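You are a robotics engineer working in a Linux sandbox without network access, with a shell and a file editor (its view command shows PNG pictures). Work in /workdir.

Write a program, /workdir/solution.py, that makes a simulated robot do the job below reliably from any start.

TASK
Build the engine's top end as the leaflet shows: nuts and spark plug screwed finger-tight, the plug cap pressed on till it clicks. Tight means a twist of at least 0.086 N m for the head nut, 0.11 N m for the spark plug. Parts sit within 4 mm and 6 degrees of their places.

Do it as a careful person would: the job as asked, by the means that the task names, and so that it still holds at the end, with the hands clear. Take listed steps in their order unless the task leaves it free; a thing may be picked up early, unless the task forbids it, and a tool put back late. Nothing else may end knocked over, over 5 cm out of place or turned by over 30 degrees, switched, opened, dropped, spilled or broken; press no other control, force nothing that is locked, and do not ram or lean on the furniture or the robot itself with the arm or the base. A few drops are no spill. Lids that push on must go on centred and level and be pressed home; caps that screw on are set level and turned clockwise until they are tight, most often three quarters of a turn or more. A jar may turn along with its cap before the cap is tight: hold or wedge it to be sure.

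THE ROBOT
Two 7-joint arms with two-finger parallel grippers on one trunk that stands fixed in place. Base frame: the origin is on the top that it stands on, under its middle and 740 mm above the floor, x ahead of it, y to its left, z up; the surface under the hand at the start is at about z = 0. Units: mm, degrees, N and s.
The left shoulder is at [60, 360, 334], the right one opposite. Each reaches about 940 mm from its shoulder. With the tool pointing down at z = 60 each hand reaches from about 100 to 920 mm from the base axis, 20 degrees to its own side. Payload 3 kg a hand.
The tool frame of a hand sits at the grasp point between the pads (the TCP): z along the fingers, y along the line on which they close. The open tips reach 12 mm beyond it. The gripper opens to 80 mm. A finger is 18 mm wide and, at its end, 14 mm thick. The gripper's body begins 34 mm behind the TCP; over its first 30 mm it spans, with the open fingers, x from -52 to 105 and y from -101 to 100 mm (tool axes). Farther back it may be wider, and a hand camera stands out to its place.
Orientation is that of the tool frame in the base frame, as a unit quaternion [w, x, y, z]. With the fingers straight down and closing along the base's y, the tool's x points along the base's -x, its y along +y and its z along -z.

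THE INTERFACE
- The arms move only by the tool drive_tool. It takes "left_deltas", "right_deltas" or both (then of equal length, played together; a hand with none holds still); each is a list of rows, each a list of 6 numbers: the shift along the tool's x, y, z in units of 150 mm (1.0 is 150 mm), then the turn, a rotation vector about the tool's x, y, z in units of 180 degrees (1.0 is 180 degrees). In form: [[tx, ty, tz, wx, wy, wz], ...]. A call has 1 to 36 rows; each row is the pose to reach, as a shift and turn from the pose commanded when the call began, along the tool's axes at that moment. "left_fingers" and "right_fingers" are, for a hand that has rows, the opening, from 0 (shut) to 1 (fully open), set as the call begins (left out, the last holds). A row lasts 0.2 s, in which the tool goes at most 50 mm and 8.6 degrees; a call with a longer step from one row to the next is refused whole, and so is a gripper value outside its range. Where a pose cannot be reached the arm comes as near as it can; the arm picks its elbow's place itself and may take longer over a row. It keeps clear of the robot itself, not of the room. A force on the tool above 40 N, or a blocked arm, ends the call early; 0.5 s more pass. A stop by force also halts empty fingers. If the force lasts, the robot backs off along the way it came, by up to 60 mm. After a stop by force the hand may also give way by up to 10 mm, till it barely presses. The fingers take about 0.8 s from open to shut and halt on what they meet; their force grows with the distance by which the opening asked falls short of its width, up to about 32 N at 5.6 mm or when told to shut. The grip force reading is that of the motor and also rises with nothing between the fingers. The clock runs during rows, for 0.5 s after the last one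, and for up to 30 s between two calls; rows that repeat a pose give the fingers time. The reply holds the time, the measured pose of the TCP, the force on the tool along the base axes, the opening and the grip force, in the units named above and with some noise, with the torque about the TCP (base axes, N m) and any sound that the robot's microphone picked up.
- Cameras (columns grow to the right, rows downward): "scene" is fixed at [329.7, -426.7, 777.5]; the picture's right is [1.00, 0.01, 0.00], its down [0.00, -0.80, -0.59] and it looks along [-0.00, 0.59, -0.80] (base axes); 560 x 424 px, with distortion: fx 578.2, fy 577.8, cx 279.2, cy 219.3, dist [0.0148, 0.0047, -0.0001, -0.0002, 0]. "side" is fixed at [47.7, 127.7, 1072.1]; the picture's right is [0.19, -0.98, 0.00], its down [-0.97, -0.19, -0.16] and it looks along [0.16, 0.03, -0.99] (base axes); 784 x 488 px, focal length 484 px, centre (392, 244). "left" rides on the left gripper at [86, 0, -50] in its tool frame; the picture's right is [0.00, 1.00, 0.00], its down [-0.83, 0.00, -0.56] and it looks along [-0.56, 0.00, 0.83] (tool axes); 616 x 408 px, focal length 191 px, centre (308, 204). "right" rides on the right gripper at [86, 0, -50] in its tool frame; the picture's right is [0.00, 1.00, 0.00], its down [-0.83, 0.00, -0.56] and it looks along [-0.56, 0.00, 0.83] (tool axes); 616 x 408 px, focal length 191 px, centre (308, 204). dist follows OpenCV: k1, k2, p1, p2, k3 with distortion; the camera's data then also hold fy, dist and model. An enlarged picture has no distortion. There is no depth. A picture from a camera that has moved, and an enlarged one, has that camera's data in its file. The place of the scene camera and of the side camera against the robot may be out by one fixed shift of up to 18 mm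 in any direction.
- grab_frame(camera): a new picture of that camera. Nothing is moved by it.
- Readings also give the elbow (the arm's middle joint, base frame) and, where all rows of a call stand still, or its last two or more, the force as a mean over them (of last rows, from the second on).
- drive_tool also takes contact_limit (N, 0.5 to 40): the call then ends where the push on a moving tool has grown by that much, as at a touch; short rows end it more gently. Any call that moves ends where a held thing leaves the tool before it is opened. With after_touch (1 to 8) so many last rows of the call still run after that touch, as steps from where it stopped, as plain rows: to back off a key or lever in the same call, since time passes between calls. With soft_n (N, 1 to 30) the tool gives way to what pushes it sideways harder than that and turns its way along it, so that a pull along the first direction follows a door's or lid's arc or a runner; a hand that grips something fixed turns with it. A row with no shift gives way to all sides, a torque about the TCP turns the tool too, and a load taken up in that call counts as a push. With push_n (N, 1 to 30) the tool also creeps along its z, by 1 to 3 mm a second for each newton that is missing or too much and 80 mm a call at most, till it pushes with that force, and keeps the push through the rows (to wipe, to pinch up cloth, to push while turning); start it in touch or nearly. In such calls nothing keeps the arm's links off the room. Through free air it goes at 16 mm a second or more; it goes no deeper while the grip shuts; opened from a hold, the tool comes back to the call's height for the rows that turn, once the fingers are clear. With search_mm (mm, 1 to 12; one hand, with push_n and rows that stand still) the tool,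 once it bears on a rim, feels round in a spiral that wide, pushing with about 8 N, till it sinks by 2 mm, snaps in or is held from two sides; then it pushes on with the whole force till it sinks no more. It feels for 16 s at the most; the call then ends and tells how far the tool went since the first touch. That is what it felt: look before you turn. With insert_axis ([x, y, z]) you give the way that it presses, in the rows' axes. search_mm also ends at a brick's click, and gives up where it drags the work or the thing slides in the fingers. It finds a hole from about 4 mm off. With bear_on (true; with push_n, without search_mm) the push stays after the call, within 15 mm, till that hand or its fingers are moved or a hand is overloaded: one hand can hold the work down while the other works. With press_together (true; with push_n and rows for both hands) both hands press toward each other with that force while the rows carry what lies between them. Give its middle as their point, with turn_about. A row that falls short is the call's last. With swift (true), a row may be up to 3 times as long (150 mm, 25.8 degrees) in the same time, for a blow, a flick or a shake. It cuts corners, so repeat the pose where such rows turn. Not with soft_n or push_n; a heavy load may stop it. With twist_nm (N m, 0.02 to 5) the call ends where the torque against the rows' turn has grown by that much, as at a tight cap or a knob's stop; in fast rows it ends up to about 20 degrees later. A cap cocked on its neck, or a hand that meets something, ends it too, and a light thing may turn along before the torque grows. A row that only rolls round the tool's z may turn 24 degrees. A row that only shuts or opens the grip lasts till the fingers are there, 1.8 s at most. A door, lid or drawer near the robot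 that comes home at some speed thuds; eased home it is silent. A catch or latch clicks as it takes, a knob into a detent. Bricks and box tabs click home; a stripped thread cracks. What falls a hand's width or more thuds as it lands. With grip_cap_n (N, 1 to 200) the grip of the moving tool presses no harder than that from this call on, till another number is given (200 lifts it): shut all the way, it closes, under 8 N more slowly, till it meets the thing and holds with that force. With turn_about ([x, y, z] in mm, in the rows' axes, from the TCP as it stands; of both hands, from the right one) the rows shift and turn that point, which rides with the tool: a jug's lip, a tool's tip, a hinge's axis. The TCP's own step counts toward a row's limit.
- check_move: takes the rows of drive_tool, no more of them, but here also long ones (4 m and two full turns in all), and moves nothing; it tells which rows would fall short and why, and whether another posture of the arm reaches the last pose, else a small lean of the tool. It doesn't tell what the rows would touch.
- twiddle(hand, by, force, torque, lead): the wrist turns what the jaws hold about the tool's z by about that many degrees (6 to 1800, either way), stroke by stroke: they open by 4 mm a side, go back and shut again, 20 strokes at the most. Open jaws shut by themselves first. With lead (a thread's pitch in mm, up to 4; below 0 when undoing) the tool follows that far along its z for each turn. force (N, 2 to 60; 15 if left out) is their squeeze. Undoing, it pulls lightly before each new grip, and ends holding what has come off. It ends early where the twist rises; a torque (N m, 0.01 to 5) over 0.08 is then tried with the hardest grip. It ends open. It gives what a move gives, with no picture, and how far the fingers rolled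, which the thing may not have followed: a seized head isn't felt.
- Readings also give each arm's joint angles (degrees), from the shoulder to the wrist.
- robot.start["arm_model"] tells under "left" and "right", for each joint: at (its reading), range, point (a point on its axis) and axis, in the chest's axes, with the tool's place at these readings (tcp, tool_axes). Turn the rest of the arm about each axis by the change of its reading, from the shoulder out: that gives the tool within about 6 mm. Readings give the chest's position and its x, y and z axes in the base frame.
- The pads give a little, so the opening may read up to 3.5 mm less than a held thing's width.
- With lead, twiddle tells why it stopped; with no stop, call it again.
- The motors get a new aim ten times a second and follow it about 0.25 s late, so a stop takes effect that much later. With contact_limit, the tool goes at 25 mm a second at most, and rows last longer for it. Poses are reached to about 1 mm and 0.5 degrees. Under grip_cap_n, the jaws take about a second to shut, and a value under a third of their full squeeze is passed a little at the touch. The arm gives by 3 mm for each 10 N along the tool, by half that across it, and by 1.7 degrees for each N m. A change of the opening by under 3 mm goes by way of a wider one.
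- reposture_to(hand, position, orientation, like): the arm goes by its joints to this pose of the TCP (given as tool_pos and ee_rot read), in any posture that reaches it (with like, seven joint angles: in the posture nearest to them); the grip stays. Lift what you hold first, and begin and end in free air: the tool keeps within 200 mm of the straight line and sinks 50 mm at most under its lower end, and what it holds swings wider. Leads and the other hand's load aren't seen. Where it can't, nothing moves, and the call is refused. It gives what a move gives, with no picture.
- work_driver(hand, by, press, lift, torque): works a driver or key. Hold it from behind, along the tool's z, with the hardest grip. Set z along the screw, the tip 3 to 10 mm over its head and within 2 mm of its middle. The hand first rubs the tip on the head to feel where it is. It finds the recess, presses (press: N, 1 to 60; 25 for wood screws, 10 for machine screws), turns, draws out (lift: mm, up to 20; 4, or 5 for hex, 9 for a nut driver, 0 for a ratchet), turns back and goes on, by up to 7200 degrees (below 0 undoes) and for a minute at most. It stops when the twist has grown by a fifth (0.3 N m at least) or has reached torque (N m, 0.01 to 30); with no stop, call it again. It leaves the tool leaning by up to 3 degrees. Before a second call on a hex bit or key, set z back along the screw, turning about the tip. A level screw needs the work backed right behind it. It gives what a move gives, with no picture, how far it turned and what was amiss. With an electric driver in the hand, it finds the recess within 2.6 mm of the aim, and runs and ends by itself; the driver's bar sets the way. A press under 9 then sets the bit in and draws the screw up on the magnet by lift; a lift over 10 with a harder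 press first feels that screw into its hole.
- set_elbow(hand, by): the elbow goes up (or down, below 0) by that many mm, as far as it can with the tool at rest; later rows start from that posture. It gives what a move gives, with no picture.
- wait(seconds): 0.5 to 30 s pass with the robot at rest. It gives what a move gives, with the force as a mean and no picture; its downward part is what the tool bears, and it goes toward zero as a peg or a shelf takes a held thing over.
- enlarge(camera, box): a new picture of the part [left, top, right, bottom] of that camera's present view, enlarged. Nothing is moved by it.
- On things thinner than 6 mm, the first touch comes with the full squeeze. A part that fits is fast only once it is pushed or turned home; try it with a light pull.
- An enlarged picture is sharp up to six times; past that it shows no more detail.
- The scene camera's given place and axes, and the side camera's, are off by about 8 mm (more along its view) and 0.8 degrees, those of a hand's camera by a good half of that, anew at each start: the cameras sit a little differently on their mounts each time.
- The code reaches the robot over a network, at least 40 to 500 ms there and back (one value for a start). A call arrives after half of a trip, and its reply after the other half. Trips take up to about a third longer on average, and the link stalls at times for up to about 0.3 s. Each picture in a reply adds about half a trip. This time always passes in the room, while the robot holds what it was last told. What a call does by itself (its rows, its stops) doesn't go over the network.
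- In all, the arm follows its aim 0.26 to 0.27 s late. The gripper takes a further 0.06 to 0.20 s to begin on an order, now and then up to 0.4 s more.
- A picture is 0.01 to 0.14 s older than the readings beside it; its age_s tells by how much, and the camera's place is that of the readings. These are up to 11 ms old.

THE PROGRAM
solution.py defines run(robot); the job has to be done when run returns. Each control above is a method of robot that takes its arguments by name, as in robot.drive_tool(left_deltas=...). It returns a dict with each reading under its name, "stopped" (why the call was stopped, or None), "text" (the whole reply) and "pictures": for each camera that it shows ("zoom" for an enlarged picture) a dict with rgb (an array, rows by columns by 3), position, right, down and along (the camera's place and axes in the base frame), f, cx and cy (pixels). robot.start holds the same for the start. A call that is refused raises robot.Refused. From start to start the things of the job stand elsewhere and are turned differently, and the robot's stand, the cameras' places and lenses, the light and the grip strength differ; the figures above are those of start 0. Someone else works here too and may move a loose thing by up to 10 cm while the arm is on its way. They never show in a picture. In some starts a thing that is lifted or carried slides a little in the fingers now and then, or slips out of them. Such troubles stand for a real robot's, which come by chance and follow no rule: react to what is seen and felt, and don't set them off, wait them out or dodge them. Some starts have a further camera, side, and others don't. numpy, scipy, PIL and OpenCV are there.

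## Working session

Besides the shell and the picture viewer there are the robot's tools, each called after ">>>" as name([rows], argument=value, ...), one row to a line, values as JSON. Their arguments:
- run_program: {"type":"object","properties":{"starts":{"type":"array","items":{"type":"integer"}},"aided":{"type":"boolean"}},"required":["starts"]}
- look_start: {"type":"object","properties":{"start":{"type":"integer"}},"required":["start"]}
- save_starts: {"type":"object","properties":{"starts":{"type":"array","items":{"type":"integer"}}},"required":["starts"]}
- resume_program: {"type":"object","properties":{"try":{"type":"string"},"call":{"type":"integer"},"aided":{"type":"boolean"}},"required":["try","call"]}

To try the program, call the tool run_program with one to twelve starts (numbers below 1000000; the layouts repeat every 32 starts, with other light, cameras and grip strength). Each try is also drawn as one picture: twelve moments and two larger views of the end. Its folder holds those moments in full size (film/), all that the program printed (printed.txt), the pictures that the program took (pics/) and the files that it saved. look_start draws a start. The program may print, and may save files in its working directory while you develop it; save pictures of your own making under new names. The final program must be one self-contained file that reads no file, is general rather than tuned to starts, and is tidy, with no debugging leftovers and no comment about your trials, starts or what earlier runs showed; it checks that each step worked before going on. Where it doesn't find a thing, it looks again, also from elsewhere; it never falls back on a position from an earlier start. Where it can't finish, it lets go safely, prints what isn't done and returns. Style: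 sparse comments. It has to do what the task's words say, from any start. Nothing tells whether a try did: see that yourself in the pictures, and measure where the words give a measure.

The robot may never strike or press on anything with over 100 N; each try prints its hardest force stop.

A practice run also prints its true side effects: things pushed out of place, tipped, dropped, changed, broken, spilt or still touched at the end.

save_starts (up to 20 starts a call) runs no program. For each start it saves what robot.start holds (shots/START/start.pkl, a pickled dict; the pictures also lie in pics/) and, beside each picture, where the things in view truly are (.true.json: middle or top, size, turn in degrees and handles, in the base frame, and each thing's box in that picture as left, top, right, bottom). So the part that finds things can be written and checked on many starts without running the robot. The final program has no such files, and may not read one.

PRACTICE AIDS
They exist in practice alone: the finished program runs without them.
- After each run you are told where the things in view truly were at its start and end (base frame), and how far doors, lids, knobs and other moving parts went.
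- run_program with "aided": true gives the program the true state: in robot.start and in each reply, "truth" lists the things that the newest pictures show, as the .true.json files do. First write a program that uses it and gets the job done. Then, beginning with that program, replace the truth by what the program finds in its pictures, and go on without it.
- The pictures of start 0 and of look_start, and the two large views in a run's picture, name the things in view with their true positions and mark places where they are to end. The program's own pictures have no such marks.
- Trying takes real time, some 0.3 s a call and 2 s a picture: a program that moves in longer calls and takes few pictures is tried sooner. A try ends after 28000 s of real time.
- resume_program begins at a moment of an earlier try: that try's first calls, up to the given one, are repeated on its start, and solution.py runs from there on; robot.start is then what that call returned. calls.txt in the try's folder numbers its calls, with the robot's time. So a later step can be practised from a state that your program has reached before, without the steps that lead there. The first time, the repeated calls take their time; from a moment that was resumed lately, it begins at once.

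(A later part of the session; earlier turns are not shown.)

```bash
cd /workdir && cat src/75_find* 
```

```text
BENCH = (-310, 250), (-440, 400)
SURE, CLOSE, LIKELY, DOUBTFUL = 0.75, 0.62, 0.55, 0.42
LOOKOUTS = [[(-100, 170), (-100, -200), (70, 170), (70, -200)], [(-200, -20), (140, 0), (-40, 300), (-40, -330)],
            [(-230, 270), (150, 300), (-230, -330), (150, -330)]]


def find_engine(cell):
    """The crankcase's rough pose, from whichever camera shows it."""
    rests = [upright((0, 0, 0), yaw) for yaw in range(0, 360, 10)]
    cameras = [c for c in ("scene", "left", "side", "right") if c in cell.robot.start["pictures"]]
    for arm in [None] + cell.arms:
        if arm:
            cell.go(arm, [hand_pose((330, 0.7 * arm.shoulder[1], 480), 0, 20)])
        for camera in [arm.side, "scene"] if arm else cameras:
            wide, found = View(cell.picture(camera)), [(0, None)]
            for pose in sweep(ENGINE, wide, rests, grid((100, 650), (-700, 800), 8), 8, 3):
                middle, size = pose.at((0, -25, 90)), vec(*wide.rgb.shape[1::-1])
                half = size / 2 * np.clip(290 * wide.scale(middle) / size[1], 1 / 6, 0.9)
                centre = np.clip(wide.project(middle), half, size - half)
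                view = View(cell.picture(camera, np.r_[centre - half, centre + half]))
                pose = nudged(pose, adjust(ENGINE, [view], lambda x, _: nudged(pose, x), (10, 10, 10, 1, 1, 5), (4, 2, 1, 0.7)))
                found.append((match(ENGINE, [view], [pose], 0.7)[0] * view.shows(pose.at(ENGINE.points)).mean(), pose))
            score, pose = max(found, key=lambda f: f[0])
            log("engine", camera, [round(f[0], 2) for f in found], pose and pose.p)
            if score > 0.22:
                return upright(pose.p * vec(1, 1, 0), pose.yaw)
    raise Failed("the crankcase was not found")


def calibrate(cell, arm):
    """Finds how a camera truly sits on its hand, and the engine's exact pose, from views all round it."""
    engine, views, target = cell.engine, [], cell.engine.at((0, -25, 100))
    near = np.degrees(np.arctan2(*(arm.shoulder - target)[1::-1]))
    for azimuth, elevation in ((near - 75, 55), (near - 30, 88), (near, 50), (near + 75, 55), (near + 140, 70)):
        if cell.go_look(arm, target, [(azimuth + d, elevation + e, r, 2 * abs(d) + 2 * abs(e) + abs(r - 280) / 2)
                                      for d in (0, -20, 20, -40, 40) for e in (0, -15, 15) for r in (280, 360)], ("engine",)):
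            views.append(cell.look(arm, target, 240))
    if len(views) < 3:
        return False

    def place(x, view):
        return view.pose @ (view.given @ nudged(Pose(), x[:6])).inv @ nudged(engine, np.r_[x[6:9], 0, 0, x[9]])

    def misses(x):
        return np.concatenate([x / spread] + [(v.project(place(x, v).at(corners)) - uv).ravel() / 8 for v, uv in zip(views, seen)])

    spread = vec(6, 6, 8, 0.7, 0.7, 0.7, 25, 25, 0.7, 2)
    corners = square(25, 55, 0, y=-30)
    corners = np.vstack([corners, corners * 0.5 + 200 * Z])
    seen = [view.project((engine + register(view, ENGINE, engine, 55)[0]).at(corners)) for view in views]
    x = least_squares(misses, np.zeros(10), loss="soft_l1").x
    x = adjust(ENGINE, views, place, spread, (2.5, 1.5, 0.8, 0.4, 0.25, 0.25), x)
    arm.mount = nudged(Pose(), x[:6])
    arm.engine = nudged(engine, np.r_[x[6:9], 0, 0, x[9]])
    log("calibrated", x, np.array([match(ENGINE, [v], [place(x, v)], 0.3)[0] for v in views]))
    return sum(match(ENGINE, [v], [place(x, v)], 0.3)[0] > 0.28 for v in views) >= 3


def prepare(cell):
    """Finds the engine and makes the hands' cameras ready."""
    cell.fixed["unseen"] = [Solid((0, 2000), (-2000, 2000), (0, 280))]
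    engine = find_engine(cell)
    cell.furnish(engine, 35)
    cell.fixed["unseen"] = [Solid(*BENCH, (0, 75), 0, engine),
                            Solid((-340, 340), (0, 300), (0, 310), 0, engine @ upright((90, 0, 0), -90) @ SHEET)]
    for arm in sorted(cell.arms, key=lambda a: norm(a.shoulder - engine.p)):
        for _ in range(2 if norm((arm.shoulder - engine.p)[:2]) < 850 else 0):
            if calibrate(cell, arm):
                cell.ready.append(arm)
                cell.furnish(cell.ready[0].engine)
                break
    if not cell.ready:
        raise Failed("the crankcase could not be measured")


class Finder:
    """Finds the parts in the hands' pictures and keeps the cell's list of things up to date."""

    def __init__(self, cell):
        self.cell = cell
        self.sights, self.examined, self.missed = [], [], []

    def spots(self, kind, area, anywhere):
        """The free places in an area of the engine's frame where a part could lie, at the height of what bears it."""
        flat = grid(*area, kind.grain)
        shelves = [CASE[0], HOLDER[0]] + RACK[1:] * (kind.shape is GASKET) + HOLDER[1:] * anywhere
        spots = self.cell.engine.at(np.vstack([flat] + [flat[s.distance(flat + Z) < 0] + s.bounds[2, 1] * Z for s in shelves]))
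        solids = self.cell.solids(("bench", "unseen")) + [s.grown(-8) for a in self.cell.arms for s in a.base[1:]]
        return spots[gap(solids, (spots + Z * min(kind.top / 2, 5))[:, None], most=5) > 0.5]

    @staticmethod
    def score(kind, views, pose, known=False):
        """How surely a part shows at a pose, from 0 to about 1; each view may be out by a little."""
        total, count = 0.0, 0.15 if known else 0.3
        for view in views:
            shown = view.edges(kind.shape, pose)[2].sum() / kind.shape.seen_from(pose.local(view.pose.p))[2].sum()
            if shown > 0.25:
                shift, fit = register(view, kind.shape, pose, doubt=0.8)
                likely = known or kind.looks(view, pose + shift, kind.shape)
                total, count = total + shown * fit * (1 if likely else 0.4), count + shown
        return total / count / kind.usual

    @staticmethod
    def promise(kind, views, pose):
        """A quick, rough score of a pose in all the views that show it."""
        fits = [match(kind.shape, [view], [pose], 0.6 * kind.grain)[0] * (1 if kind.looks(view, pose, kind.shape) else 0.6)
                for view in views if view.shows(pose.at([kind.middle]))[0]]
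        return sum(fits) / (len(fits) + 0.3)

    @staticmethod
    def fit(kind, views, pose, coarse, fine=0.8):
        """The pose near this one that fits the views best."""
        level = pose.tilt < 1
        spin = 8 if kind.period or not level else 0.02
        for width in (coarse, fine):
            pivot, start = pose.at(kind.middle), pose
            spread = (3, 3, 0.2, 0.02, 0.02, spin) if level else (3, 3, 1, 3, 3, spin)
            x = adjust(kind.shape, views, lambda x, _: nudged(start, x, pivot), spread, (width, width / 2))
            pose = nudged(start, x, pivot)
        if kind.period < 360:
            return pose
        return max((pose, pose @ upright((0, 0, 0), 180)), key=lambda p: sum(
            (match(kind.shape, [v], [p], 0.8)[0] - 0.15) * v.edges(kind.shape, p)[2].sum() for v in views))

    def candidates(self, kind, views, area, fallen=False):
        """Likely places of a kind of part in an area, as (score, thing)."""
        spots, found = self.spots(kind, area, fallen), []
        views = [self.cell.screened(view) for view in views]
        for view in views:
            poses = sweep(kind.shape, view, kind.fallen if fallen else kind.standing, spots, kind.grain, 8 if kind.size > 80 else 25)
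            for pose in sorted(poses, key=lambda p: -self.promise(kind, views, p))[:self.missing(kind) + 2]:
                if all(norm(pose.at(kind.middle) - thing.middle) > 2 * kind.grain + 3 or score < SURE for score, thing in found):
                    pose = self.fit(kind, views, pose, kind.grain)
                    found.append((self.score(kind, views, pose), Thing(kind, pose)))
            if sum(score > 0.9 for score, _ in found) >= self.missing(kind):
                break
        return found

    def missing(self, kind):
        return self.cell.wanted.count(kind.name) - sum(thing.kind is kind for thing in self.cell.things)

    def is_new(self, thing):
        core = thing.pose.at(thing.kind.middle + 0.5 * (thing.kind.skin - thing.kind.middle))
        return self.missing(thing.kind) > 0 and gap([s for other in self.cell.things for s in other.solids()], core) > 0

    def trust(self, thing, close=False):
        """A factor that falls each time that such a thing was reached for or, unless seen close, looked for there in vain."""
        vain = self.missed + ([] if close else self.examined)
        return 0.75 ** sum(t.kind is thing.kind and norm(t.middle - thing.middle) < thing.kind.size / 2 + 5 for t in vain)

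    def accept(self, found, least):
        for score, thing in sorted(found, key=lambda f: -f[0]):
            if score > least and self.is_new(thing):
                log("found", thing.kind.name, score, self.cell.engine.local(thing.middle), thing.pose.tilt, setattr(thing, "score", score))
                self.cell.things.append(thing)

    def examine(self, thing):
        """Looks closely, from two sides, at a doubtful sighting and takes in what is really there."""
        cell, sides = self.cell, []
        looks = [cell.close_view(thing.middle, thing.kind.size + 80, 55, sides, ("holder",)) for _ in range(2)]
        views = [view for arm, view in looks if arm]
        area = cell.engine.local(thing.middle)[:2, None] + vec(-1, 1) * (thing.kind.size / 2 + 10)
        found = self.candidates(thing.kind, views, area) + self.candidates(thing.kind, views, area, True)
        log("examined", thing.kind.name, cell.engine.local(thing.middle), len(views), [(t.kind.name, round(s, 2), round(t.pose.tilt)) for s, t in sorted(found, key=lambda f: -f[0])[:4]])
        self.accept([(score * self.trust(t, True), t) for score, t in found], CLOSE)
        if self.is_new(thing):
            self.examined.append(thing)

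    def detect(self, views, area, kinds):
        """Adds the missing parts that stand plainly in these views, large ones first, and examines doubtful signs of some kinds."""
        found = []
        for fallen, kind in itertools.product((False, True), sorted(KINDS.values(), key=lambda k: -k.size)):
            if self.missing(kind) > 0 and (kind in kinds or not fallen):
                found += self.candidates(kind, views, area, fallen)
                self.accept([(score * self.trust(thing), thing) for score, thing in found if thing.pose.tilt < 1], SURE)
                self.follow_up(found, kinds, LIKELY)
        self.follow_up(found, kinds, DOUBTFUL)

    def follow_up(self, found, kinds, least):
        for score, thing in sorted(found, key=lambda f: -f[0]):
            if thing.kind in kinds and score * self.trust(thing) > least and self.is_new(thing):
                found.remove((score, thing))
                self.examine(thing)

    def find_leaflet(self):
        """Finds the leaflet on its stand, which the arms have to keep clear of."""
        cell = self.cell
        target, rests = cell.engine.at((276, 0, 133)), [upright((0, 0, 0), cell.engine.yaw + a) for a in np.arange(-112, -67, 2)]
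        views, spots = [], cell.engine.at(grid((110, 290), (-190, 190), 6))
        for azimuth in (180, 140, 220):
            bearings = [(cell.engine.yaw + azimuth + a, e, r, 2 * abs(a) + abs(e - 50) + abs(r - 430) / 2)
                        for a in (0, -15, 15) for e in (40, 50, 60, 70) for r in (380, 430, 480)]
            arm = next((arm for arm in cell.ready if cell.go_look(arm, target, bearings)), None)
            if arm:
                views.append(cell.screened(cell.look(arm)))
                poses = [nudged(pose, adjust(LEAFLET, views, lambda x, _: nudged(pose, x), (15, 15, 0.5, 0.3, 0.3, 3), (8, 4, 2, 1)))
                         for pose in sweep(LEAFLET, views[-1], rests, spots, 8, 4)]
                fits = [match(LEAFLET, views, [pose], 1)[0] for pose in poses]
                log("leaflet", np.array(fits), [cell.engine.local(p.p) for p in poses])
                if max(fits, default=0) > 0.4:
                    note(views[-1], "LEAFLET", poses[np.argmax(fits)])
                    cell.fixed["leaflet"] = [Solid((-220, 220), (-3, 160), (-20, 308), 0, poses[np.argmax(fits)] @ SHEET)]
                    return
        cell.fixed["leaflet"] = [Solid((-340, 340), (0, 300), (0, 310), 0, cell.engine @ upright((150, 0, 0), -90) @ SHEET)]

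    def overlook(self, target, size, distance):
        """A view of a place from above and from a new side, as a list that is empty if no hand gets there."""
        used = [unit(eye - target) for place, eye in self.sights if norm(place - target) < 40]
        bearings = [(a, e, distance + d, 4 * (90 - e) + abs(d) + 250 * sum(u @ turn(Z, a) @ turn(Y, -e) @ X > 0.95 for u in used))
                    for a in range(0, 360, 30) for e in (90, 80, 65) for d in (0, 50, -50)]
        for arm in sorted(self.cell.ready, key=lambda a: norm(a.shoulder - target)):
            if self.cell.go_look(arm, target, bearings, self.cell.things + ["engine", "holder", "rack", *KINDS]):
                self.sights.append((target, (arm.pose @ LENS).p))
                return [self.cell.look(arm, target, size, 2)]
        return []

    def survey(self, kinds=tuple(KINDS.values()), rounds=2):
        """Looks over the whole bench, and again from elsewhere while one of these kinds is missing."""
        for lookouts in LOOKOUTS[:rounds]:
            self.detect([view for x, y in lookouts for view in self.overlook(self.cell.engine.at((x, y, 0)), 520, 430)], BENCH, kinds)
            if not any(self.missing(kind) for kind in kinds):
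                break
        self.cell.fixed.pop("unseen", None)

    def search(self, kind, around=None, views=()):
        """Looks for a missing part: first round a place, then everywhere."""
        count = self.missing(kind)
        if around is not None:
            area = self.cell.engine.local(around)[:2, None] + (-135, 135)
            self.accept([(score * self.trust(thing), thing) for score, thing in self.candidates(kind, views, area)], SURE)
            for _ in range(2):
                if self.missing(kind) == count:
                    self.detect(self.overlook(around * vec(1, 1, 0), 300, 300), area, [kind])
        if self.missing(kind) == count:
            self.survey([kind], len(LOOKOUTS))

    def confirm(self, thing, views, reach=0.0):
        """Corrects a thing's pose from close views, the newest first, and tells whether it is still there."""
        kind, views = thing.kind, [self.cell.screened(view, (thing,)) for view in views]
        poses = [thing.pose]
        if reach:
            spots = thing.pose.p + grid((-reach, reach), (-reach, reach), kind.grain / 2)
            poses += sweep(kind.shape, views[0], [Pose((0, 0, 0), thing.pose.R)], spots, kind.grain / 2)
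        poses = [self.fit(kind, views, pose, kind.grain / 2 if reach else 0.8, 0.3) for pose in poses]
        scores = [self.score(kind, views[:1], pose, True) for pose in poses]
        log("confirm", kind.name, np.array(scores), poses[np.argmax(scores)].p - thing.pose.p)
        note(views[0], kind.name, poses[np.argmax(scores)])
        if max(scores) < (LIKELY if reach else DOUBTFUL):
            self.missed.append(thing)
            return False
        thing.pose = poses[np.argmax(scores)]
        return True
```

```bash
cd /workdir && cat src/85_hands*
```

```text
SIDE_STIFFNESS, DOWN_STIFFNESS, TWIST_GIVE = 6.6, 3.0, 1.7
LEVEL = vec(1, 1, 0)
WIPE = [(r * turn(Z, 327 * r) @ X, 0.8 * r * np.sin(k / 2)) for k, r in enumerate(np.sqrt(0.3 * np.arange(1, 32)))]


class Hands:
    """What the hands do with one thing: take it, feed it in, put it down or draw it aside."""

    def __init__(self, cell, finder, planner):
        self.cell, self.finder, self.planner = cell, finder, planner

    def hover(self, arm, tool, opening):
        """Brings the hand over a pose; False, and that pose is not chosen again, if it does not get there."""
        arm.grip(opening)
        try:
            self.cell.go(arm, [tool + Z * HOVER, tool])
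            return True
        except Failed as trouble:
            log(trouble)
            self.planner.barred.append((arm, tool))
            return False

    def descend(self, arm, tool):
        arm.move(tool + Z * 40)
        arm.move(tool, 5, contact_limit=6)
        if norm(arm.pose.p - tool.p) < 3:
            return True
        log("blocked", arm.pose.p - tool.p, arm.force)
        self.planner.barred.append((arm, tool))
        arm.move(tool + Z * HOVER)
        return False

    def touch(self, arm, push, depth):
        """Lowers the empty hand by small steps till it bears with `push`; False if it meets nothing within `depth`."""
        arm.weigh()
        for _ in range(int(depth / 0.7)):
            if arm.force[2] > push:
                return True
            arm.shift(-0.7 * Z)
        return False

    def seize(self, arm, thing, grip):
        if arm.pose.at(finger_skin(arm.opening))[:, 2].min() > thing.pose.at(thing.kind.corners)[:, 2].max() - 3 and thing.middle[2] < 4:
            self.touch(arm, 2, 4)
        arm.grip(0)
        held = arm.pose.inv @ thing.pose
        log("gripped", arm.opening, arm.force, held.p)
        if abs(arm.opening - grip.width) > 4.5:
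            arm.grip(grip.opening)
            arm.shift(Z * HOVER)
            self.cell.lost.append((thing.kind, thing.middle))
            self.finder.missed.append(thing)
            raise Failed(f"the {thing.kind.name} was not gripped")
        arm.thing, arm.held, arm.width = thing, held + Y * (grip.pose.inv.p - held.p)[1], arm.opening

    def check_place(self, arm, thing, views, reach):
        """Looks whether a thing still lies as was planned for; if not, backs off and finds it again."""
        kind, planned = thing.kind, thing.pose
        views.insert(0, self.cell.look(arm, thing.middle, 1.1 * kind.size + 20))
        there = self.finder.confirm(thing, views, reach)
        moved = norm(thing.pose.at(kind.skin) - planned.at(kind.skin), axis=1).max()
        if there and moved < 4 + kind.size / 50:
            return True
        log("moved", there, moved)
        if not reach:
            arm.shift(Z * HOVER)
        if not there:
            self.cell.things.remove(thing)
            self.finder.search(kind, thing.middle, [self.cell.look(arm)])
        return False

    def take(self, arm, thing, grip):
        """Picks a thing up. False if it turns out to lie otherwise than was planned for."""
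        views = []
        log("take", thing.kind.name, arm.side, (thing.pose @ grip.pose @ Pose(R=DOWN)).tilt, grip.pose.p, grip.opening, self.cell.engine.local(thing.pose.p), thing.pose.tilt)
        if not (self.hover(arm, thing.pose @ grip.pose, grip.opening) and self.check_place(arm, thing, views, 8)
                and self.descend(arm, thing.pose @ grip.pose) and self.check_place(arm, thing, views, 0)):
            return False
        arm.move(thing.pose @ grip.pose, 10)
        self.cell.things.remove(thing)
        self.seize(arm, thing, grip)
        arm.shift(Z * 45, 10)
        return True

    def measure(self, arm):
        """Finds how the held thing sits in the fingers, and gives the view of it."""
        kind, tool, held = arm.thing.kind, arm.pose, arm.held
        whole = self.cell.look(arm, (tool @ held).p + Z * (kind.top / 2 - 8), kind.size + 40)
        view = self.cell.screened(whole)
        spread = (1, 0.5, 1, 2, 3, 3 if kind.period else 0.05)

        def fitted(start):
            x = adjust(kind.shape, [view], lambda x, _: tool @ nudged(start, x, np.zeros(3)), spread, (1.5, 0.8, 0.4, 0.25, 0.2))
            pose = nudged(start, x, np.zeros(3))
            return match(kind.shape, [view], [tool @ pose], 0.3)[0] / kind.usual, pose

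        fit, arm.held = fitted(held)
        log("in hand", arm.held.p - held.p, rotvec(arm.held.R @ held.R.T), fit, arm.opening)
        if fit < SURE:
            sag = -tool.R[2]
            slid, pose = max((fitted(nudged(held, np.r_[drop * sag, 0, swing, 0], np.zeros(3)))
                              for drop in (0, 3, 6) for swing in (0, -7, 7, -14, 14)), key=lambda f: f[0])
            log("  slid?", pose.p - held.p, rotvec(pose.R @ held.R.T), slid)
            if slid > fit + 0.15:
                arm.held = pose
        note(view, kind.name, tool @ arm.held)
        return whole

    def lower(self, arm, floor, push):
        """Lowers the held thing, giving way to the sides, till its foot is at the height `floor` or it bears with `push`."""
        calm = 0
        for _ in range(150):
            foot, force = arm.carried.p, arm.force
            if force[2] > push or foot[2] < floor + 0.4:
                break
            twist = arm.read("ft_torque")[2] - np.cross(foot - arm.pose.p, force)[2] / 1000
            side = force * LEVEL / SIDE_STIFFNESS * (norm(force[:2]) > 1.5)
            calm = 0 if force[2] > 1.8 else min(calm, 5) if side.any() else calm + 1
            far = calm > 7 and foot[2] - floor > 3
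            down = min(foot[2] - floor, 8 * (calm - 7), 30) if far else np.clip((push + 1 - force[2]) / DOWN_STIFFNESS, 0.5, 1.2)
            step = np.r_[side - down * Z, 0, 0, TWIST_GIVE * twist * (abs(twist) > 0.08)]
            stopped = arm.move(nudged(arm.aim, step, foot), 1.5, **{"contact_limit": push + 1} if far else {})["stopped"]
            if stopped:
                calm = 0
            trace(arm, "lower", down, stopped)

    def resists(self, arm):
        """Whether the held thing stays where it is under a light pull."""
        start, height = arm.aim, arm.pose.p[2]
        arm.shift(Z * (arm.force[2] + 3) / DOWN_STIFFNESS)
        for _ in range(3):
            if arm.force[2] < -2.5 or arm.pose.p[2] > height + 2:
                break
            arm.shift(0.7 * Z)
        held = arm.force[2] < -2.5
        log("pull", held, arm.force, arm.pose.p[2] - height)
        arm.move(start)
        return held

    def wipe(self, arm, goal, push):
        """Takes the held thing, as it bears on something, a short step toward a pose.

        It slides there; but a slim, tall thing would swing in the fingers, so that hops.
        """
        kind, now, aimed = arm.thing.kind, arm.carried, arm.aim @ arm.held
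        hops = kind.top > 40 and kind.size < 100
        miss = (goal.p - now.p) * LEVEL
        step = (now.p - aimed.p) * LEVEL + miss * min(1, (2.5 if hops else 1.2) / (norm(miss) + 1e-6))
        spin = wrap(now.yaw - aimed.yaw) + np.clip(wrap(goal.yaw - now.yaw), -0.7, 0.7)
        there = nudged(arm.aim, np.r_[step + Z * (arm.force[2] - push - 1) / DOWN_STIFFNESS, 0, 0, spin * (kind.period > 60)], aimed.p)
        up = Z * (arm.force[2] / DOWN_STIFFNESS + 1.2)
        arm.drive([arm.row(pose) for pose in [arm.aim + up, arm.aim + up, there + up, there + up] * int(hops) + [there]])

    def feed(self, arm, seat, stop, push):
        """Feeds the held thing down till its foot is at the height `stop`, wiping round where it catches; False if it fails."""
        line, bottom = (arm.aim @ arm.held).p, arm.engine.p[2] + stop
        caught, anchor, ways = np.inf, None, []
        for count in range(130):
            self.lower(arm, bottom - (0 if seat.slides else 3), push)
            now = arm.carried
            short, astray = now.p[2] - bottom, norm((now.p - line)[:2])
            if astray > 5.5 or seat.pitch and short < -2.5:
                log("astray", short, now.p - line)
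                return False
            if short < seat.slack or seat.pitch and short < 1.8 and count % 3 == 0 and self.resists(arm):
                log("fed", count, short, (now.p - line) @ turn(Z, arm.pose.yaw), arm.force)
                return True
            if now.p[2] < caught - 1.5:
                log("caught", count, short, (now.p - line) @ turn(Z, arm.pose.yaw), arm.force)
                caught, anchor, ways = now.p[2], arm.aim @ arm.held, list(WIPE)
            if not ways:
                break
            shift, spin = ways.pop(0)
            self.wipe(arm, Pose(anchor.p + shift, turn(Z, spin) @ anchor.R), push)
            trace(arm, "wipe", 0, None)
        log("not fed", short)
        return False

    def let_go(self, arm):
        thing = arm.thing
        thing.pose, arm.thing = arm.carried, None
        arm.grip(arm.opening + (8 if thing.kind.size < 80 else 14))
        return thing

    def set_down(self, arm, goal):
        self.cell.go(arm, [pose @ arm.held.inv for pose in goal])
        self.measure(arm)
        arm.move((goal[-1] + Z * 6) @ arm.held.inv, 10)
        arm.weigh()
        self.lower(arm, goal[-1].p[2] - 5, 2.5)
        log("set down", arm.engine.local(arm.carried.p), arm.force)
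        thing = self.let_go(arm)
        thing.pose = goal[-1] + (thing.pose.p - goal[-1].p) * LEVEL
        self.cell.things.append(thing)
        arm.shift(Z * HOVER)

    def drag(self, arm, thing, tool, shift):
        """Draws a thing along the bench with the shut fingers pressing on its top."""
        planned = thing.pose.p
        log("drag", thing.kind.name, arm.side, (tool @ Pose(R=DOWN)).tilt, self.cell.engine.local(planned), shift)
        if not (self.hover(arm, tool, 30) and self.check_place(arm, thing, [], 8)):
            return
        tool += thing.pose.p - planned
        arm.grip(0)
        if not self.descend(arm, tool + 4 * Z):
            return
        if self.touch(arm, 10, 12):
            start = arm.pose.p
            arm.shift(shift, 4, contact_limit=25)
            log("dragged", arm.pose.p - start, arm.force)
            thing.pose += (arm.pose.p - start) * LEVEL
        arm.shift(Z * HOVER, 10)
        arm.grip(40)
        self.check_place(arm, thing, [], 20)

    def relocate(self, thing, depth=0):
        """Does one thing toward getting a part into the open: moves it, or what is in the way. False if nothing can be done."""
        planner = self.planner
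        choice = planner.removal(thing)
        if not choice and depth < 2 and any(self.relocate(other, depth + 1) for other in planner.blockers(thing)):
            return True
        choice = choice or planner.removal(thing, scant=True)
        if choice:
            arm, grip, goal = choice
            if self.take(arm, thing, grip):
                self.set_down(arm, goal)
            return True
        way = planner.dragging(thing)
        if way:
            self.drag(way[0], thing, *way[1:])
        return bool(way)
```

```bash
cd /workdir && cat src/90_job* src/95_run*; cat dbg.py c4.py drop.py build.py final.py
```

```text
class Seat:
    """Where a part goes on the engine, with the heights of its foot as it enters, as the hand stops, and at rest."""

    def __init__(self, name, place, yaws, entry, stop, rest, push=4.0, pitch=0.0, torque=0.0):
        self.kind, self.place, self.yaws = KINDS[name], place, yaws
        self.entry, self.stop, self.rest = entry, stop, rest
        self.push, self.pitch, self.torque = push, pitch, torque
        self.clicks = name == "plug cap"
        self.slides = stop > rest and not pitch and not self.clicks
        self.slack = min(5.0, 0.38 * (entry - stop))

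    def pose(self, height, yaw=None):
        return upright((*self.place, height), self.yaws[0] if yaw is None else yaw)


LEAFLET_STEPS = [
    Seat("reed valve", (0, POCKET_Y), (90, 270), POCKET_TOP, 54, 54),
    *[Seat("dowel", stud, ANY, STUD_TOP, 159, 93, 3.5) for stud in STUDS[::2]],
    Seat("base gasket", (0, 0), SQUARE, STUD_TOP, 166, DECK, 2.5),
    Seat("barrel", (0, 0), (-90,), STUD_TOP, 101.5, 101.5, 6),
    Seat("head gasket", (0, 0), SQUARE, STUD_TOP, 172, 167.5, 2.5),
    Seat("head", (0, 0), (90, 270), STUD_TOP, 169, 169, 5),
    *[Seat("nut", stud, ANY, STUD_TOP, 199, 193, pitch=1.0, torque=0.11) for stud in STUDS],
    Seat("spark plug", (0, 0), ANY, 193, 186.6, 180.6, pitch=1.25, torque=0.14),
    Seat("plug cap", (0, 0), ANY, 253, 216.6, 215.6)]


class Job:
    def __init__(self, robot):
        self.cell = Cell(robot)
        self.finder, self.planner = Finder(self.cell), Planner(self.cell)
        self.hands = Hands(self.cell, self.finder, self.planner)
        self.built = []

    @property
    def turner(self):
        """The arm that turns the threads: the one farther off, whose elbow has room for the strokes."""
        return max(self.cell.ready, key=lambda arm: norm(arm.shoulder - self.cell.engine.p))

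    def own(self, arm, pose):
        """A pose on the engine as this arm measured it."""
        return arm.engine @ self.cell.engine.inv @ pose

    def shut_in(self, thing):
        """Whether the engine will have grown over a loose part by the time that it is needed."""
        cell, steps = self.cell, LEAFLET_STEPS[len(self.built):]
        before = steps[:max(k for k, seat in enumerate(steps) if seat.kind is thing.kind)]
        if not before or norm((thing.middle - cell.engine.p)[:2]) > 260:
            return False
        with cell.supposing([thing], [s.within(cell.engine @ seat.pose(seat.rest)) for seat in before for s in seat.kind.solids]):
            return not self.planner.liftable(thing, 40)

    def think_ahead(self, seat):
        """Before a bulky part goes on, moves away the loose parts that it would shut in."""
        stuck = []
        for _ in range(10 if seat.kind.name in ("reed valve", "barrel") else 0):
            thing = next((t for t in self.cell.things if t not in stuck and self.shut_in(t)), None)
            if thing is None:
                break
            if not self.hands.relocate(thing):
                stuck.append(thing)

    def fetch(self, seat):
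        """Gets a part for a seat into a hand, by way of a better place if need be: (arm, goal)."""
        cell, kind = self.cell, seat.kind
        goals = [(0, [cell.engine @ seat.pose(z, yaw) for z in (seat.entry + 8, seat.stop)]) for yaw in seat.yaws]
        ways = [(0, [self.turner]), (100, None)] if seat.pitch else [(45, None), (100, None)]
        for _ in range(12):
            if not any(thing.kind is kind for thing in cell.things):
                self.finder.search(kind)
            things = [thing for thing in cell.things if thing.kind is kind]
            if not things:
                raise Failed(f"the {kind.name} was not found")
            for (lean, arms), thing in itertools.product(ways, things):
                choice = self.planner.choose(thing, goals, lean, arms)
                if choice:
                    arm, grip, goal = choice
                    if self.hands.take(arm, thing, grip):
                        return arm, goal
                    break
            else:
                if not any(self.hands.relocate(thing) for thing in things):
                    self.planner.barred.clear()
                    self.finder.missed += things
                    cell.things = [thing for thing in cell.things if thing not in things]
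                    cell.lost += [(kind, thing.middle) for thing in things]
                    raise Failed(f"no hand gets at the {kind.name}")
        raise Failed(f"the {kind.name} could not be picked up")

    def host(self, arm, seat):
        """The shape that shows best where a seat is, its pose as this arm takes it, and its name."""
        name = {"spark plug": "head", "plug cap": "spark plug", "nut": "head"}.get(seat.kind.name)
        for thing in self.built:
            if thing.kind.name == name:
                return thing.kind.shape, self.own(arm, thing.pose), name
        return ENGINE, arm.engine, "engine"

    def line_up(self, arm, seat, goal):
        """Sets the held part just over its seat, by one view that shows both."""
        view = self.hands.measure(arm)
        shape, pose, name = self.host(arm, seat)
        view = self.cell.screened(view, (name,)).behind([s.within(arm.carried) for s in seat.kind.solids])
        shift, fit = register(view, shape, pose, doubt=0.5)
        log("host", shift, fit, pose.p - arm.engine.p)
        note(view, {"engine": "ENGINE"}.get(name, name), pose + shift)
        sight = goal.p - view.pose.p
        goal += shift - sight * shift[2] / sight[2]
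        if name != "engine" and not any(seat.place):
            goal += (pose.p - arm.engine.p) * LEVEL
        arm.move((goal - 3 * Z) @ arm.held.inv)

    def bring(self, seat):
        """Fetches a part and feeds it into its seat; gives the arm that holds it."""
        self.think_ahead(seat)
        arm, goal = self.fetch(seat)
        goal = [self.own(arm, pose) for pose in goal]
        self.cell.go(arm, [pose @ arm.held.inv for pose in goal])
        arm.weigh()
        for firm in (1, 1, 1.5, 2):
            if arm.carried.p[2] > arm.engine.p[2] + seat.entry - 7:
                arm.shift(Z * (goal[0].p[2] - arm.carried.p[2]), 5)
                self.line_up(arm, seat, goal[0])
            else:
                arm.shift(5 * Z, 2)
                self.hands.measure(arm)
            if self.hands.feed(arm, seat, seat.stop, firm * seat.push) or seat.pitch and self.hands.resists(arm):
                return arm
        raise Failed(f"the {seat.kind.name} does not go in")

    def regrip(self, seat, thing):
        """Takes hold of a part that is on its seat but not home, and feeds it farther; gives the arm."""
        hands, height = self.hands, self.cell.engine.local(thing.pose.p)[2]
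        stop = min(seat.stop, height - 5.5) if seat.slides else seat.stop
        goals = [(0, [thing.pose + 3 * Z, thing.pose + min(0, stop - height) * Z])]
        choice = seat.pitch and self.planner.choose(thing, goals, 0, [self.turner])
        choice = choice or self.planner.choose(thing, goals, 0 if seat.pitch else 80)
        if not choice:
            raise Failed(f"no hand gets at the {seat.kind.name} on its seat")
        arm, grip, _ = choice
        log("regrip", seat.kind.name, arm.side, grip.pose.p, height)
        thing = Thing(thing.kind, self.own(arm, thing.pose))
        if not (hands.hover(arm, thing.pose @ grip.pose, grip.opening) and hands.descend(arm, thing.pose @ grip.pose)):
            raise Failed(f"the hand did not get to the {seat.kind.name} on its seat")
        arm.weigh()
        hands.seize(arm, thing, grip)
        if height > stop + 1.5 and not hands.feed(arm, seat, stop, 1.5 * seat.push):
            raise Failed(f"the {seat.kind.name} goes no farther")
        return arm

    def screw(self, arm, seat):
        """Turns the held part down till it is tight; False if this hand is not placed for that."""
        if (arm.pose @ Pose(R=DOWN)).tilt > 5 or norm(arm.held.p[:2]) > 4:
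            return False
        foot, arm.thing = arm.held.p, None
        for _ in range(7):
            following = arm.engine.local(arm.pose.at(foot))[2] > seat.rest - 1
            reply = self.cell.call("twiddle", hand=arm.side, by=1500, lead=seat.pitch if following else 0.1, torque=seat.torque, force=15)
            arm.aim, why = arm.pose, reply["stopped"] or ""
            log("twiddle", reply["fingers rolled"], why, arm.engine.local(arm.pose.at(foot)), arm.force, arm.q, arm.link_gap(arm.q[None]))
            if "twist" in why:
                return True
            if why:
                break
        arm.grip(arm.width + 9)
        return False

    def press(self, arm):
        """Presses the held cap on till it clicks, or is found to be fast already."""
        for _ in range(14):
            reply = arm.shift(-1.5 * Z, hold=1)
            log("press", arm.force, arm.engine.local(arm.carried.p), reply.get("heard"))
            if reply.get("heard"):
                return True
            if arm.force[2] > 28:
                break
        return self.hands.resists(arm)

    def withdraw(self, arm, seat):
        if arm.thing:
            self.hands.let_go(arm)
        arm.shift(Z * max(10, max(STUD_TOP, seat.stop + seat.kind.top) + 32 - arm.pose.p[2]))

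    def inspect(self, seat):
        """The part as it sits on its seat, or None if it does not show there from any of three sides."""
        cell, kind, sides = self.cell, seat.kind, []
        top = cell.engine.at((*seat.place, seat.rest + kind.top))
        heights = np.arange(seat.rest - 1, min(seat.entry + 2, seat.rest + (40 if seat.slides else 70)))
        for _ in range(3 if seat.slides else 2):
            arm, whole = cell.close_view(top, kind.size + 80, 45, sides, ("engine",) * int(kind.size > 60))
            if arm is None:
                break
            shape, pose, name = self.host(arm, seat)
            frame = arm.engine + register(cell.screened(whole, (name,)), shape, pose, doubt=0.5)[0]
            view = cell.screened(whole, ("engine",)).behind([s.grown(-0.3).within(arm.engine) for s in CASE[1:4]])
            poses = [frame @ seat.pose(h) for h in heights]
            if kind.name == "dowel":
                scores = rim_scores(view, poses)
            elif seat.slides:
                tint = tinted(GASKET_FACE, *((-1, -0.08) if kind.name == "base gasket" else (0.15, 1)), 6)
                scores = np.array([2.0 * tint(view, pose, kind.shape) for pose in poses])
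            else:
                poses, scores = edge_scores(kind, view, poses)
            pose = poses[scores.argmax()]
            log("inspect", kind.name, frame.p - arm.engine.p, frame.local(pose.p) - seat.pose(seat.rest).p, scores.max(), scores[:12])
            note(view, kind.name, pose)
            if scores.max() > 1:
                high = frame.local(pose.p)[2] - seat.rest
                if high < (1.5 if seat.pitch else 3.5):
                    pose -= high * Z
                if not seat.slides and kind.period:
                    start = pose
                    pose = nudged(start, adjust(kind.shape, [view], lambda x, _: nudged(start, x), (1, 1, 0.02, 0.02, 0.02, 3), (1, 0.5, 0.25)))
                    log("  sits", frame.local(pose.p) - seat.pose(seat.rest).p, wrap(pose.yaw - frame.yaw, 90))
                return Thing(kind, cell.engine @ frame.inv @ pose)
        return None

    def free_hand(self, arm, seat):
        """Leaves a held part on its seat if it has entered it, else puts it down on the bench."""
        cell = self.cell
        cell.call("wait", seconds=1)
        foot = arm.engine.local(arm.carried.p)
        if arm.opening < 0.5 * arm.width:
            cell.lost.append((arm.thing.kind, arm.carried.p))
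            arm.thing = None
            arm.grip(arm.width + 6)
        elif arm.thing.kind is seat.kind and norm(foot[:2] - seat.place) < 4 and seat.rest - 5 < foot[2] < seat.entry - 3:
            self.withdraw(arm, seat)
        else:
            cell.rise(arm)
            choice = self.planner.placing(arm, arm.thing, Grip(arm.held.inv, arm.width, 80), self.planner.clearings(arm.thing), {})
            self.hands.set_down(arm, choice[1] if choice else [arm.thing.pose + Z * h for h in (40, 0)])

    def recover(self, seat):
        for arm, _ in itertools.product(self.cell.arms, range(3)):
            if arm.thing:
                with contextlib.suppress(Failed):
                    self.free_hand(arm, seat)
        if any(arm.thing for arm in self.cell.arms):
            raise Failed("a part could not be put down")

    def attempt(self, seat, thing):
        """Brings a part to its seat, or on from where it sticks there; True if all felt right to the end."""
        try:
            arm = self.regrip(seat, thing) if thing else self.bring(seat)
            if seat.pitch:
                fast = bool(thing or arm is self.turner) and self.screw(arm, seat)
            else:
                fast = not seat.clicks or self.press(arm)
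            self.withdraw(arm, seat)
            return fast
        except Failed as trouble:
            log("TROUBLE", trouble)
            self.recover(seat)
            return False

    def mount(self, seat):
        """Does one step of the leaflet, going on from wherever a mishap leaves the part."""
        cell, finder, kind = self.cell, self.finder, seat.kind
        seated = Thing(kind, cell.engine @ seat.pose(seat.rest))
        thing, retries = None, 0
        for count in range(9):
            retries += bool(thing)
            fast = self.attempt(seat, thing)
            lost, cell.lost = cell.lost, []
            if count % 3 == 2:
                finder.missed.clear()
            thing = self.inspect(seat) if finder.missing(kind) > 0 else None
            if thing and thing.pose.p[2] < seated.pose.p[2] + 1 and (fast or not (seat.pitch or seat.clicks)):
                return thing
            if thing and seat.slides and (retries > 1 or kind.name != "dowel"):
                return seated
            for other, place in lost + [(kind, seated.middle)] * (not any(k is kind for k, _ in lost)):
                if finder.missing(other) > 0 and not (thing and other is kind):
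                    finder.search(other, place)
            if fast and not thing and finder.missing(kind) > 0:
                return seated  # felt to go home, and it lies nowhere else
        raise Failed(f"the {kind.name} could not be fitted")

    def build(self):
        cell = self.cell
        for seat in LEAFLET_STEPS[len(self.built):]:
            thing = self.mount(seat)
            self.built.append(thing)
            cell.wanted.remove(seat.kind.name)
            cell.fixed[seat.kind.name] = cell.fixed.get(seat.kind.name, []) + thing.solids()

    def finish(self):
        """Lets go of whatever is held, on what is below it, and lifts the hands clear."""
        for arm in self.cell.arms:
            with contextlib.suppress(Failed):
                if arm.thing:
                    arm.weigh()
                    self.hands.lower(arm, -5, 3)
                    self.hands.let_go(arm)
            arm.thing = None
            with contextlib.suppress(Failed):
                self.cell.rise(arm)


def run(robot):
    job = Job(robot)
    try:
        prepare(job.cell)
        job.finder.find_leaflet()
        job.finder.survey()
        job.build()
    except Failed as trouble:
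        print(f"Stopped: {trouble}.")
    finally:
        job.finish()
    left = [seat.kind.name for seat in LEAFLET_STEPS[len(job.built):]]
    print(f"Not done: {', '.join(left)}." if left else "The top end is built.")
import resource,pickle,time,io,base64,traceback
np.set_printoptions(precision=2,suppress=True,linewidth=250)
LOG=[];TAG=[''];NCALL=[0];CELL=[None];OUT=[];T0=time.time()
def log(*a):
    c=CELL[0]
    if c is None: return
    OUT.append(f"[{NCALL[0]} {c.state['time_s']:.0f}s p{len(LOG)}] "+' '.join(f'{x:.2f}' if isinstance(x,float) else str(x) for x in a))
    open('log.txt','w').write('\n'.join(OUT)+'\n')
_look=Cell.look
def look(self,arm,target=None,size=None,tiles=1):
    v=_look(self,arm,target,size,tiles)
    LOG.append(dict(rgb=cv2.imencode('.png',v.rgb)[1].tobytes(),f=v.f,centre=v.centre,given=(v.given.p,v.given.R),pose=(v.pose.p,v.pose.R),hand=arm.side,t=self.state['time_s'],tag=TAG[0],
       tools=[(a.pose.p,a.pose.R,a.opening) for a in self.arms],q=[a.q for a in self.arms],target=target,items=[],truth=self.state.get('truth'),call=NCALL[0],
       things=[(t.kind.name,t.pose.p,t.pose.R) for t in self.things]))
    if self.engine is not None: LOG[-1]['E']=(self.engine.p,self.engine.R)
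    if tiles>1: LOG[-1]['engine']=LOG[-1]['E']
    v.rec=LOG[-1]
    return v
Cell.look=look
def trace(arm,what,down,stopped):
    n=arm.engine.inv@arm.carried
    with open('trace.txt','a') as f: print(NCALL[0],TAG[0],what,f'{down:.1f}',int(bool(stopped)),n.p,f'{n.yaw:.1f}',arm.pose.p-arm.aim.p,arm.force,arm.read('ft_torque'),file=f)
def note(v,name,pose): v.rec['items'].append((name,pose.p,pose.R))
def dump(): pickle.dump(LOG,open('log.pkl','wb'))
NAMES={'hollow dowel':'dowel','cylinder barrel':'barrel','cylinder head':'head','head nut':'nut'}
def aided(cell,engine=True,T=None):
    T=T or cell.robot.start['truth']
    if engine:
        g=[t for t in T if t['name']=='base gasket'][0]['centre']
        cell.furnish(Pose((g[0]+75,g[1]-245,0)));cell.ready=[a for a in cell.arms if norm((a.shoulder-cell.engine.p)[:2])<850]
    cell.fixed.pop('unseen',None)
    for t in T:
        n=NAMES.get(t['name'],t['name'])
        if n=='top end leaflet':
            cell.fixed['leaflet']=[Solid((-220,220),(-3,160),(-20,308)).within(upright(t['centre'][:2]+[0],t['yaw'])@Pose((0,-97,0),turn(X,-28.7)))]
        elif n in KINDS and not t['tilt']:
            P=upright(t['centre'][:2]+[t['foot_top_z'][0]],t['yaw'])
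            if n=='barrel': P=P@Pose((0,12,0))
            cell.things.append(Thing(KINDS[n],P))
_call=Cell.call
def call(self,control,**a):
    NCALL[0]+=1;CELL[0]=self
    try: r=_call(self,control,**a)
    except Failed as e:
        log('REFUSED',e,{k:np.array(v) for k,v in a.items() if k in('position','like')},a.get('hand'),[(x.q,x.pose.p) for x in self.arms]);raise
    x=[l[:200] for l in r['text'].split('\n') if 'reach' in l or 'heard' in l or 'left the' in l or 'slip' in l]
    if x or r['stopped'] and not ('as much as was asked' in r['stopped'] or control=='twiddle'): log('NOTE',control,r['stopped'],x)
    return r
Cell.call=call
class _P(pickle.Pickler):
    def persistent_id(self,o):
        if isinstance(o,type) and globals().get(o.__name__) is o and o.__module__==Pose.__module__: return ('g',o.__name__)
        if isinstance(o,Kind): return ('k',o.name)
        if type(o).__name__=='Robot': return ('r',0)
def checkpoint(job,name):
    cell=job.cell;st=cell.state;cell.state={k:v for k,v in st.items() if k!='pictures'}
    with open(f'ck_{NCALL[0]}_{name}.pkl'.replace(' ','_'),'wb') as f: _P(f).dump((NCALL[0],job))
    cell.state=st;log('checkpoint',name)
def unpickle(data,robot):
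    class U(pickle.Unpickler):
        def persistent_load(self,p): return globals()[p[1]] if p[0]=='g' else KINDS[p[1]] if p[0]=='k' else robot
    NCALL[0],job=U(io.BytesIO(data)).load()
    return job
def restore(robot):
    if 'RESUME' not in globals(): return None
    job=unpickle(base64.b64decode(RESUME),robot)
    job.cell.state.update(robot.start);CELL[0]=job.cell
    return job
if 'Job' in globals():
    _mount=Job.mount
    def mount(self,seat):
        TAG[0]=seat.kind.name;checkpoint(self,f'{len(self.built)}');log('=====',seat.kind.name,f'real {time.time()-T0:.0f} cpu {time.process_time():.0f} mem {resource.getrusage(0).ru_maxrss>>10}');dump()
        try: return _mount(self,seat)
        except Failed as e: log('FAILED',e);raise
        finally:
            T=self.cell.state.get('truth') or []
            log('truth',[(t['name'][-6:],*self.cell.engine.local(t['centre']).round().tolist(),t['yaw'],t['tilt']) for t in T if NAMES.get(t['name'],t['name'])==seat.kind.name])
    Job.mount=mount
_survey=Finder.survey
def survey(self,*a):
    _survey(self,*a)
    log('survey',[(t.kind.name,*self.cell.engine.local(t.middle).round().tolist(),round(t.pose.tilt),round(float(getattr(t,'score',0)),2)) for t in self.cell.things],'missing',[k.name for k in KINDS.values() if self.missing(k)],f'cpu {time.process_time():.0f}')
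Finder.survey=survey
_search=Finder.search
def search(self,kind,around=None,views=()):
    log('search',kind.name,None if around is None else self.cell.engine.local(around))
    _search(self,kind,around,views)
    log('searched',[(*self.cell.engine.local(t.middle).round().tolist(),round(t.pose.tilt),round(float(getattr(t,'score',0)),2)) for t in self.cell.things if t.kind is kind],f'cpu {time.process_time():.0f}')
Finder.search=search
def run(robot):
    job=None
    try:
        job=restore(robot)
        if job is None:
            job=Job(robot);cell=job.cell
            prepare(cell)
            log('ready',[a.side for a in cell.ready],cell.engine.p,cell.engine.yaw)
            job.finder.find_leaflet()
            job.finder.survey()
        del LEAFLET_STEPS[STOP:]
        job.build()
    except Failed as e: log('STOPPED',e);print(e)
    except Exception: log(traceback.format_exc());print(traceback.format_exc()[-250:])
    finally:
        try: job.finish()
        finally: dump()
    print('built',len(job.built),'troubles',sum('TROUBLE' in l for l in OUT),f'real {time.time()-T0:.0f} cpu {time.process_time():.0f}')
STOP=13
LIMIT=7500
_call2=Cell.call
def call2(self,control,**a):
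    global LIMIT
    if time.time()-T0>LIMIT: LIMIT+=2000;raise RuntimeError("dev time limit")
    return _call2(self,control,**a)
Cell.call=call2
_take=Hands.take
DROPPED=set();RNG=[]
def take(self,arm,thing,grip):
    ok=_take(self,arm,thing,grip)
    if not RNG:
        RNG.append(np.random.default_rng(int(abs(self.cell.robot.start['left_tool_pos'][0]*1000+self.cell.robot.start['right_tool_pos'][1]*10))))
        RNG.append(list(RNG[0].choice(DROPS[1],DROPS[0],replace=False)));log('will drop',RNG[1])
    if ok and thing.kind.name in RNG[1]:
        RNG[1].remove(thing.kind.name)
        far=unit((arm.pose.p-arm.engine.p)*LEVEL)
        for ax in RNG[0].permutation([(0,40,0),(0,-40,0),(25,0,0),(-25,0,0)]):
            P=(arm.aim+Z*(thing.kind.size/4-10))@Pose(R=turn(ax*1.))
            path=arm.follow(arm.q,[arm.pose,P])
            if path is not None and arm.link_gap(path).min()>8 and arm.hand_gap([P],HAND_SKIN)[0]>8: arm.move(P);break
        log('DROP',thing.kind.name,self.cell.engine.local(arm.carried.p))
        t=arm.thing;arm.thing=None;arm.grip(arm.opening+20);arm.shift(60*Z);arm.grip(0);arm.thing=t;arm.shift(5*Z)
    return ok
Hands.take=take
import glob,sys,base64
def source(upto='99'):
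    return ''.join(open(f).read() for f in sorted(glob.glob('/workdir/src/*.py')) if f.split('/')[-1][:2]<=upto)
if __name__=='__main__':
    s=source(sys.argv[1] if len(sys.argv)>1 else '99')
    for f in sys.argv[2:]:
        s+=f"RESUME={base64.b64encode(open(f,'rb').read())!r}\n" if f.endswith('.pkl') else open(f).read()
    compile(s,'solution.py','exec'); open('/workdir/solution.py','w').write(s.rstrip()+'\n')
"""Writes the tidy program: src without its log, note and trace statements."""
import ast,sys,re
from build import source
s=source('99');drop=set()
for n in ast.walk(ast.parse(s)):
    if isinstance(n,ast.Expr) and isinstance(n.value,ast.Call) and getattr(n.value.func,'id','') in('log','note','trace'):
        drop|=set(range(n.lineno,n.end_lineno+1))
s=''.join(l for k,l in enumerate(s.splitlines(True),1) if k not in drop)
s=s.replace('except Failed as trouble:\n            self.','except Failed:\n            self.')
compile(s,'solution.py','exec');open(sys.argv[1] if sys.argv[1:] else 'solution.py','w').write(s.rstrip()+'\n')
```

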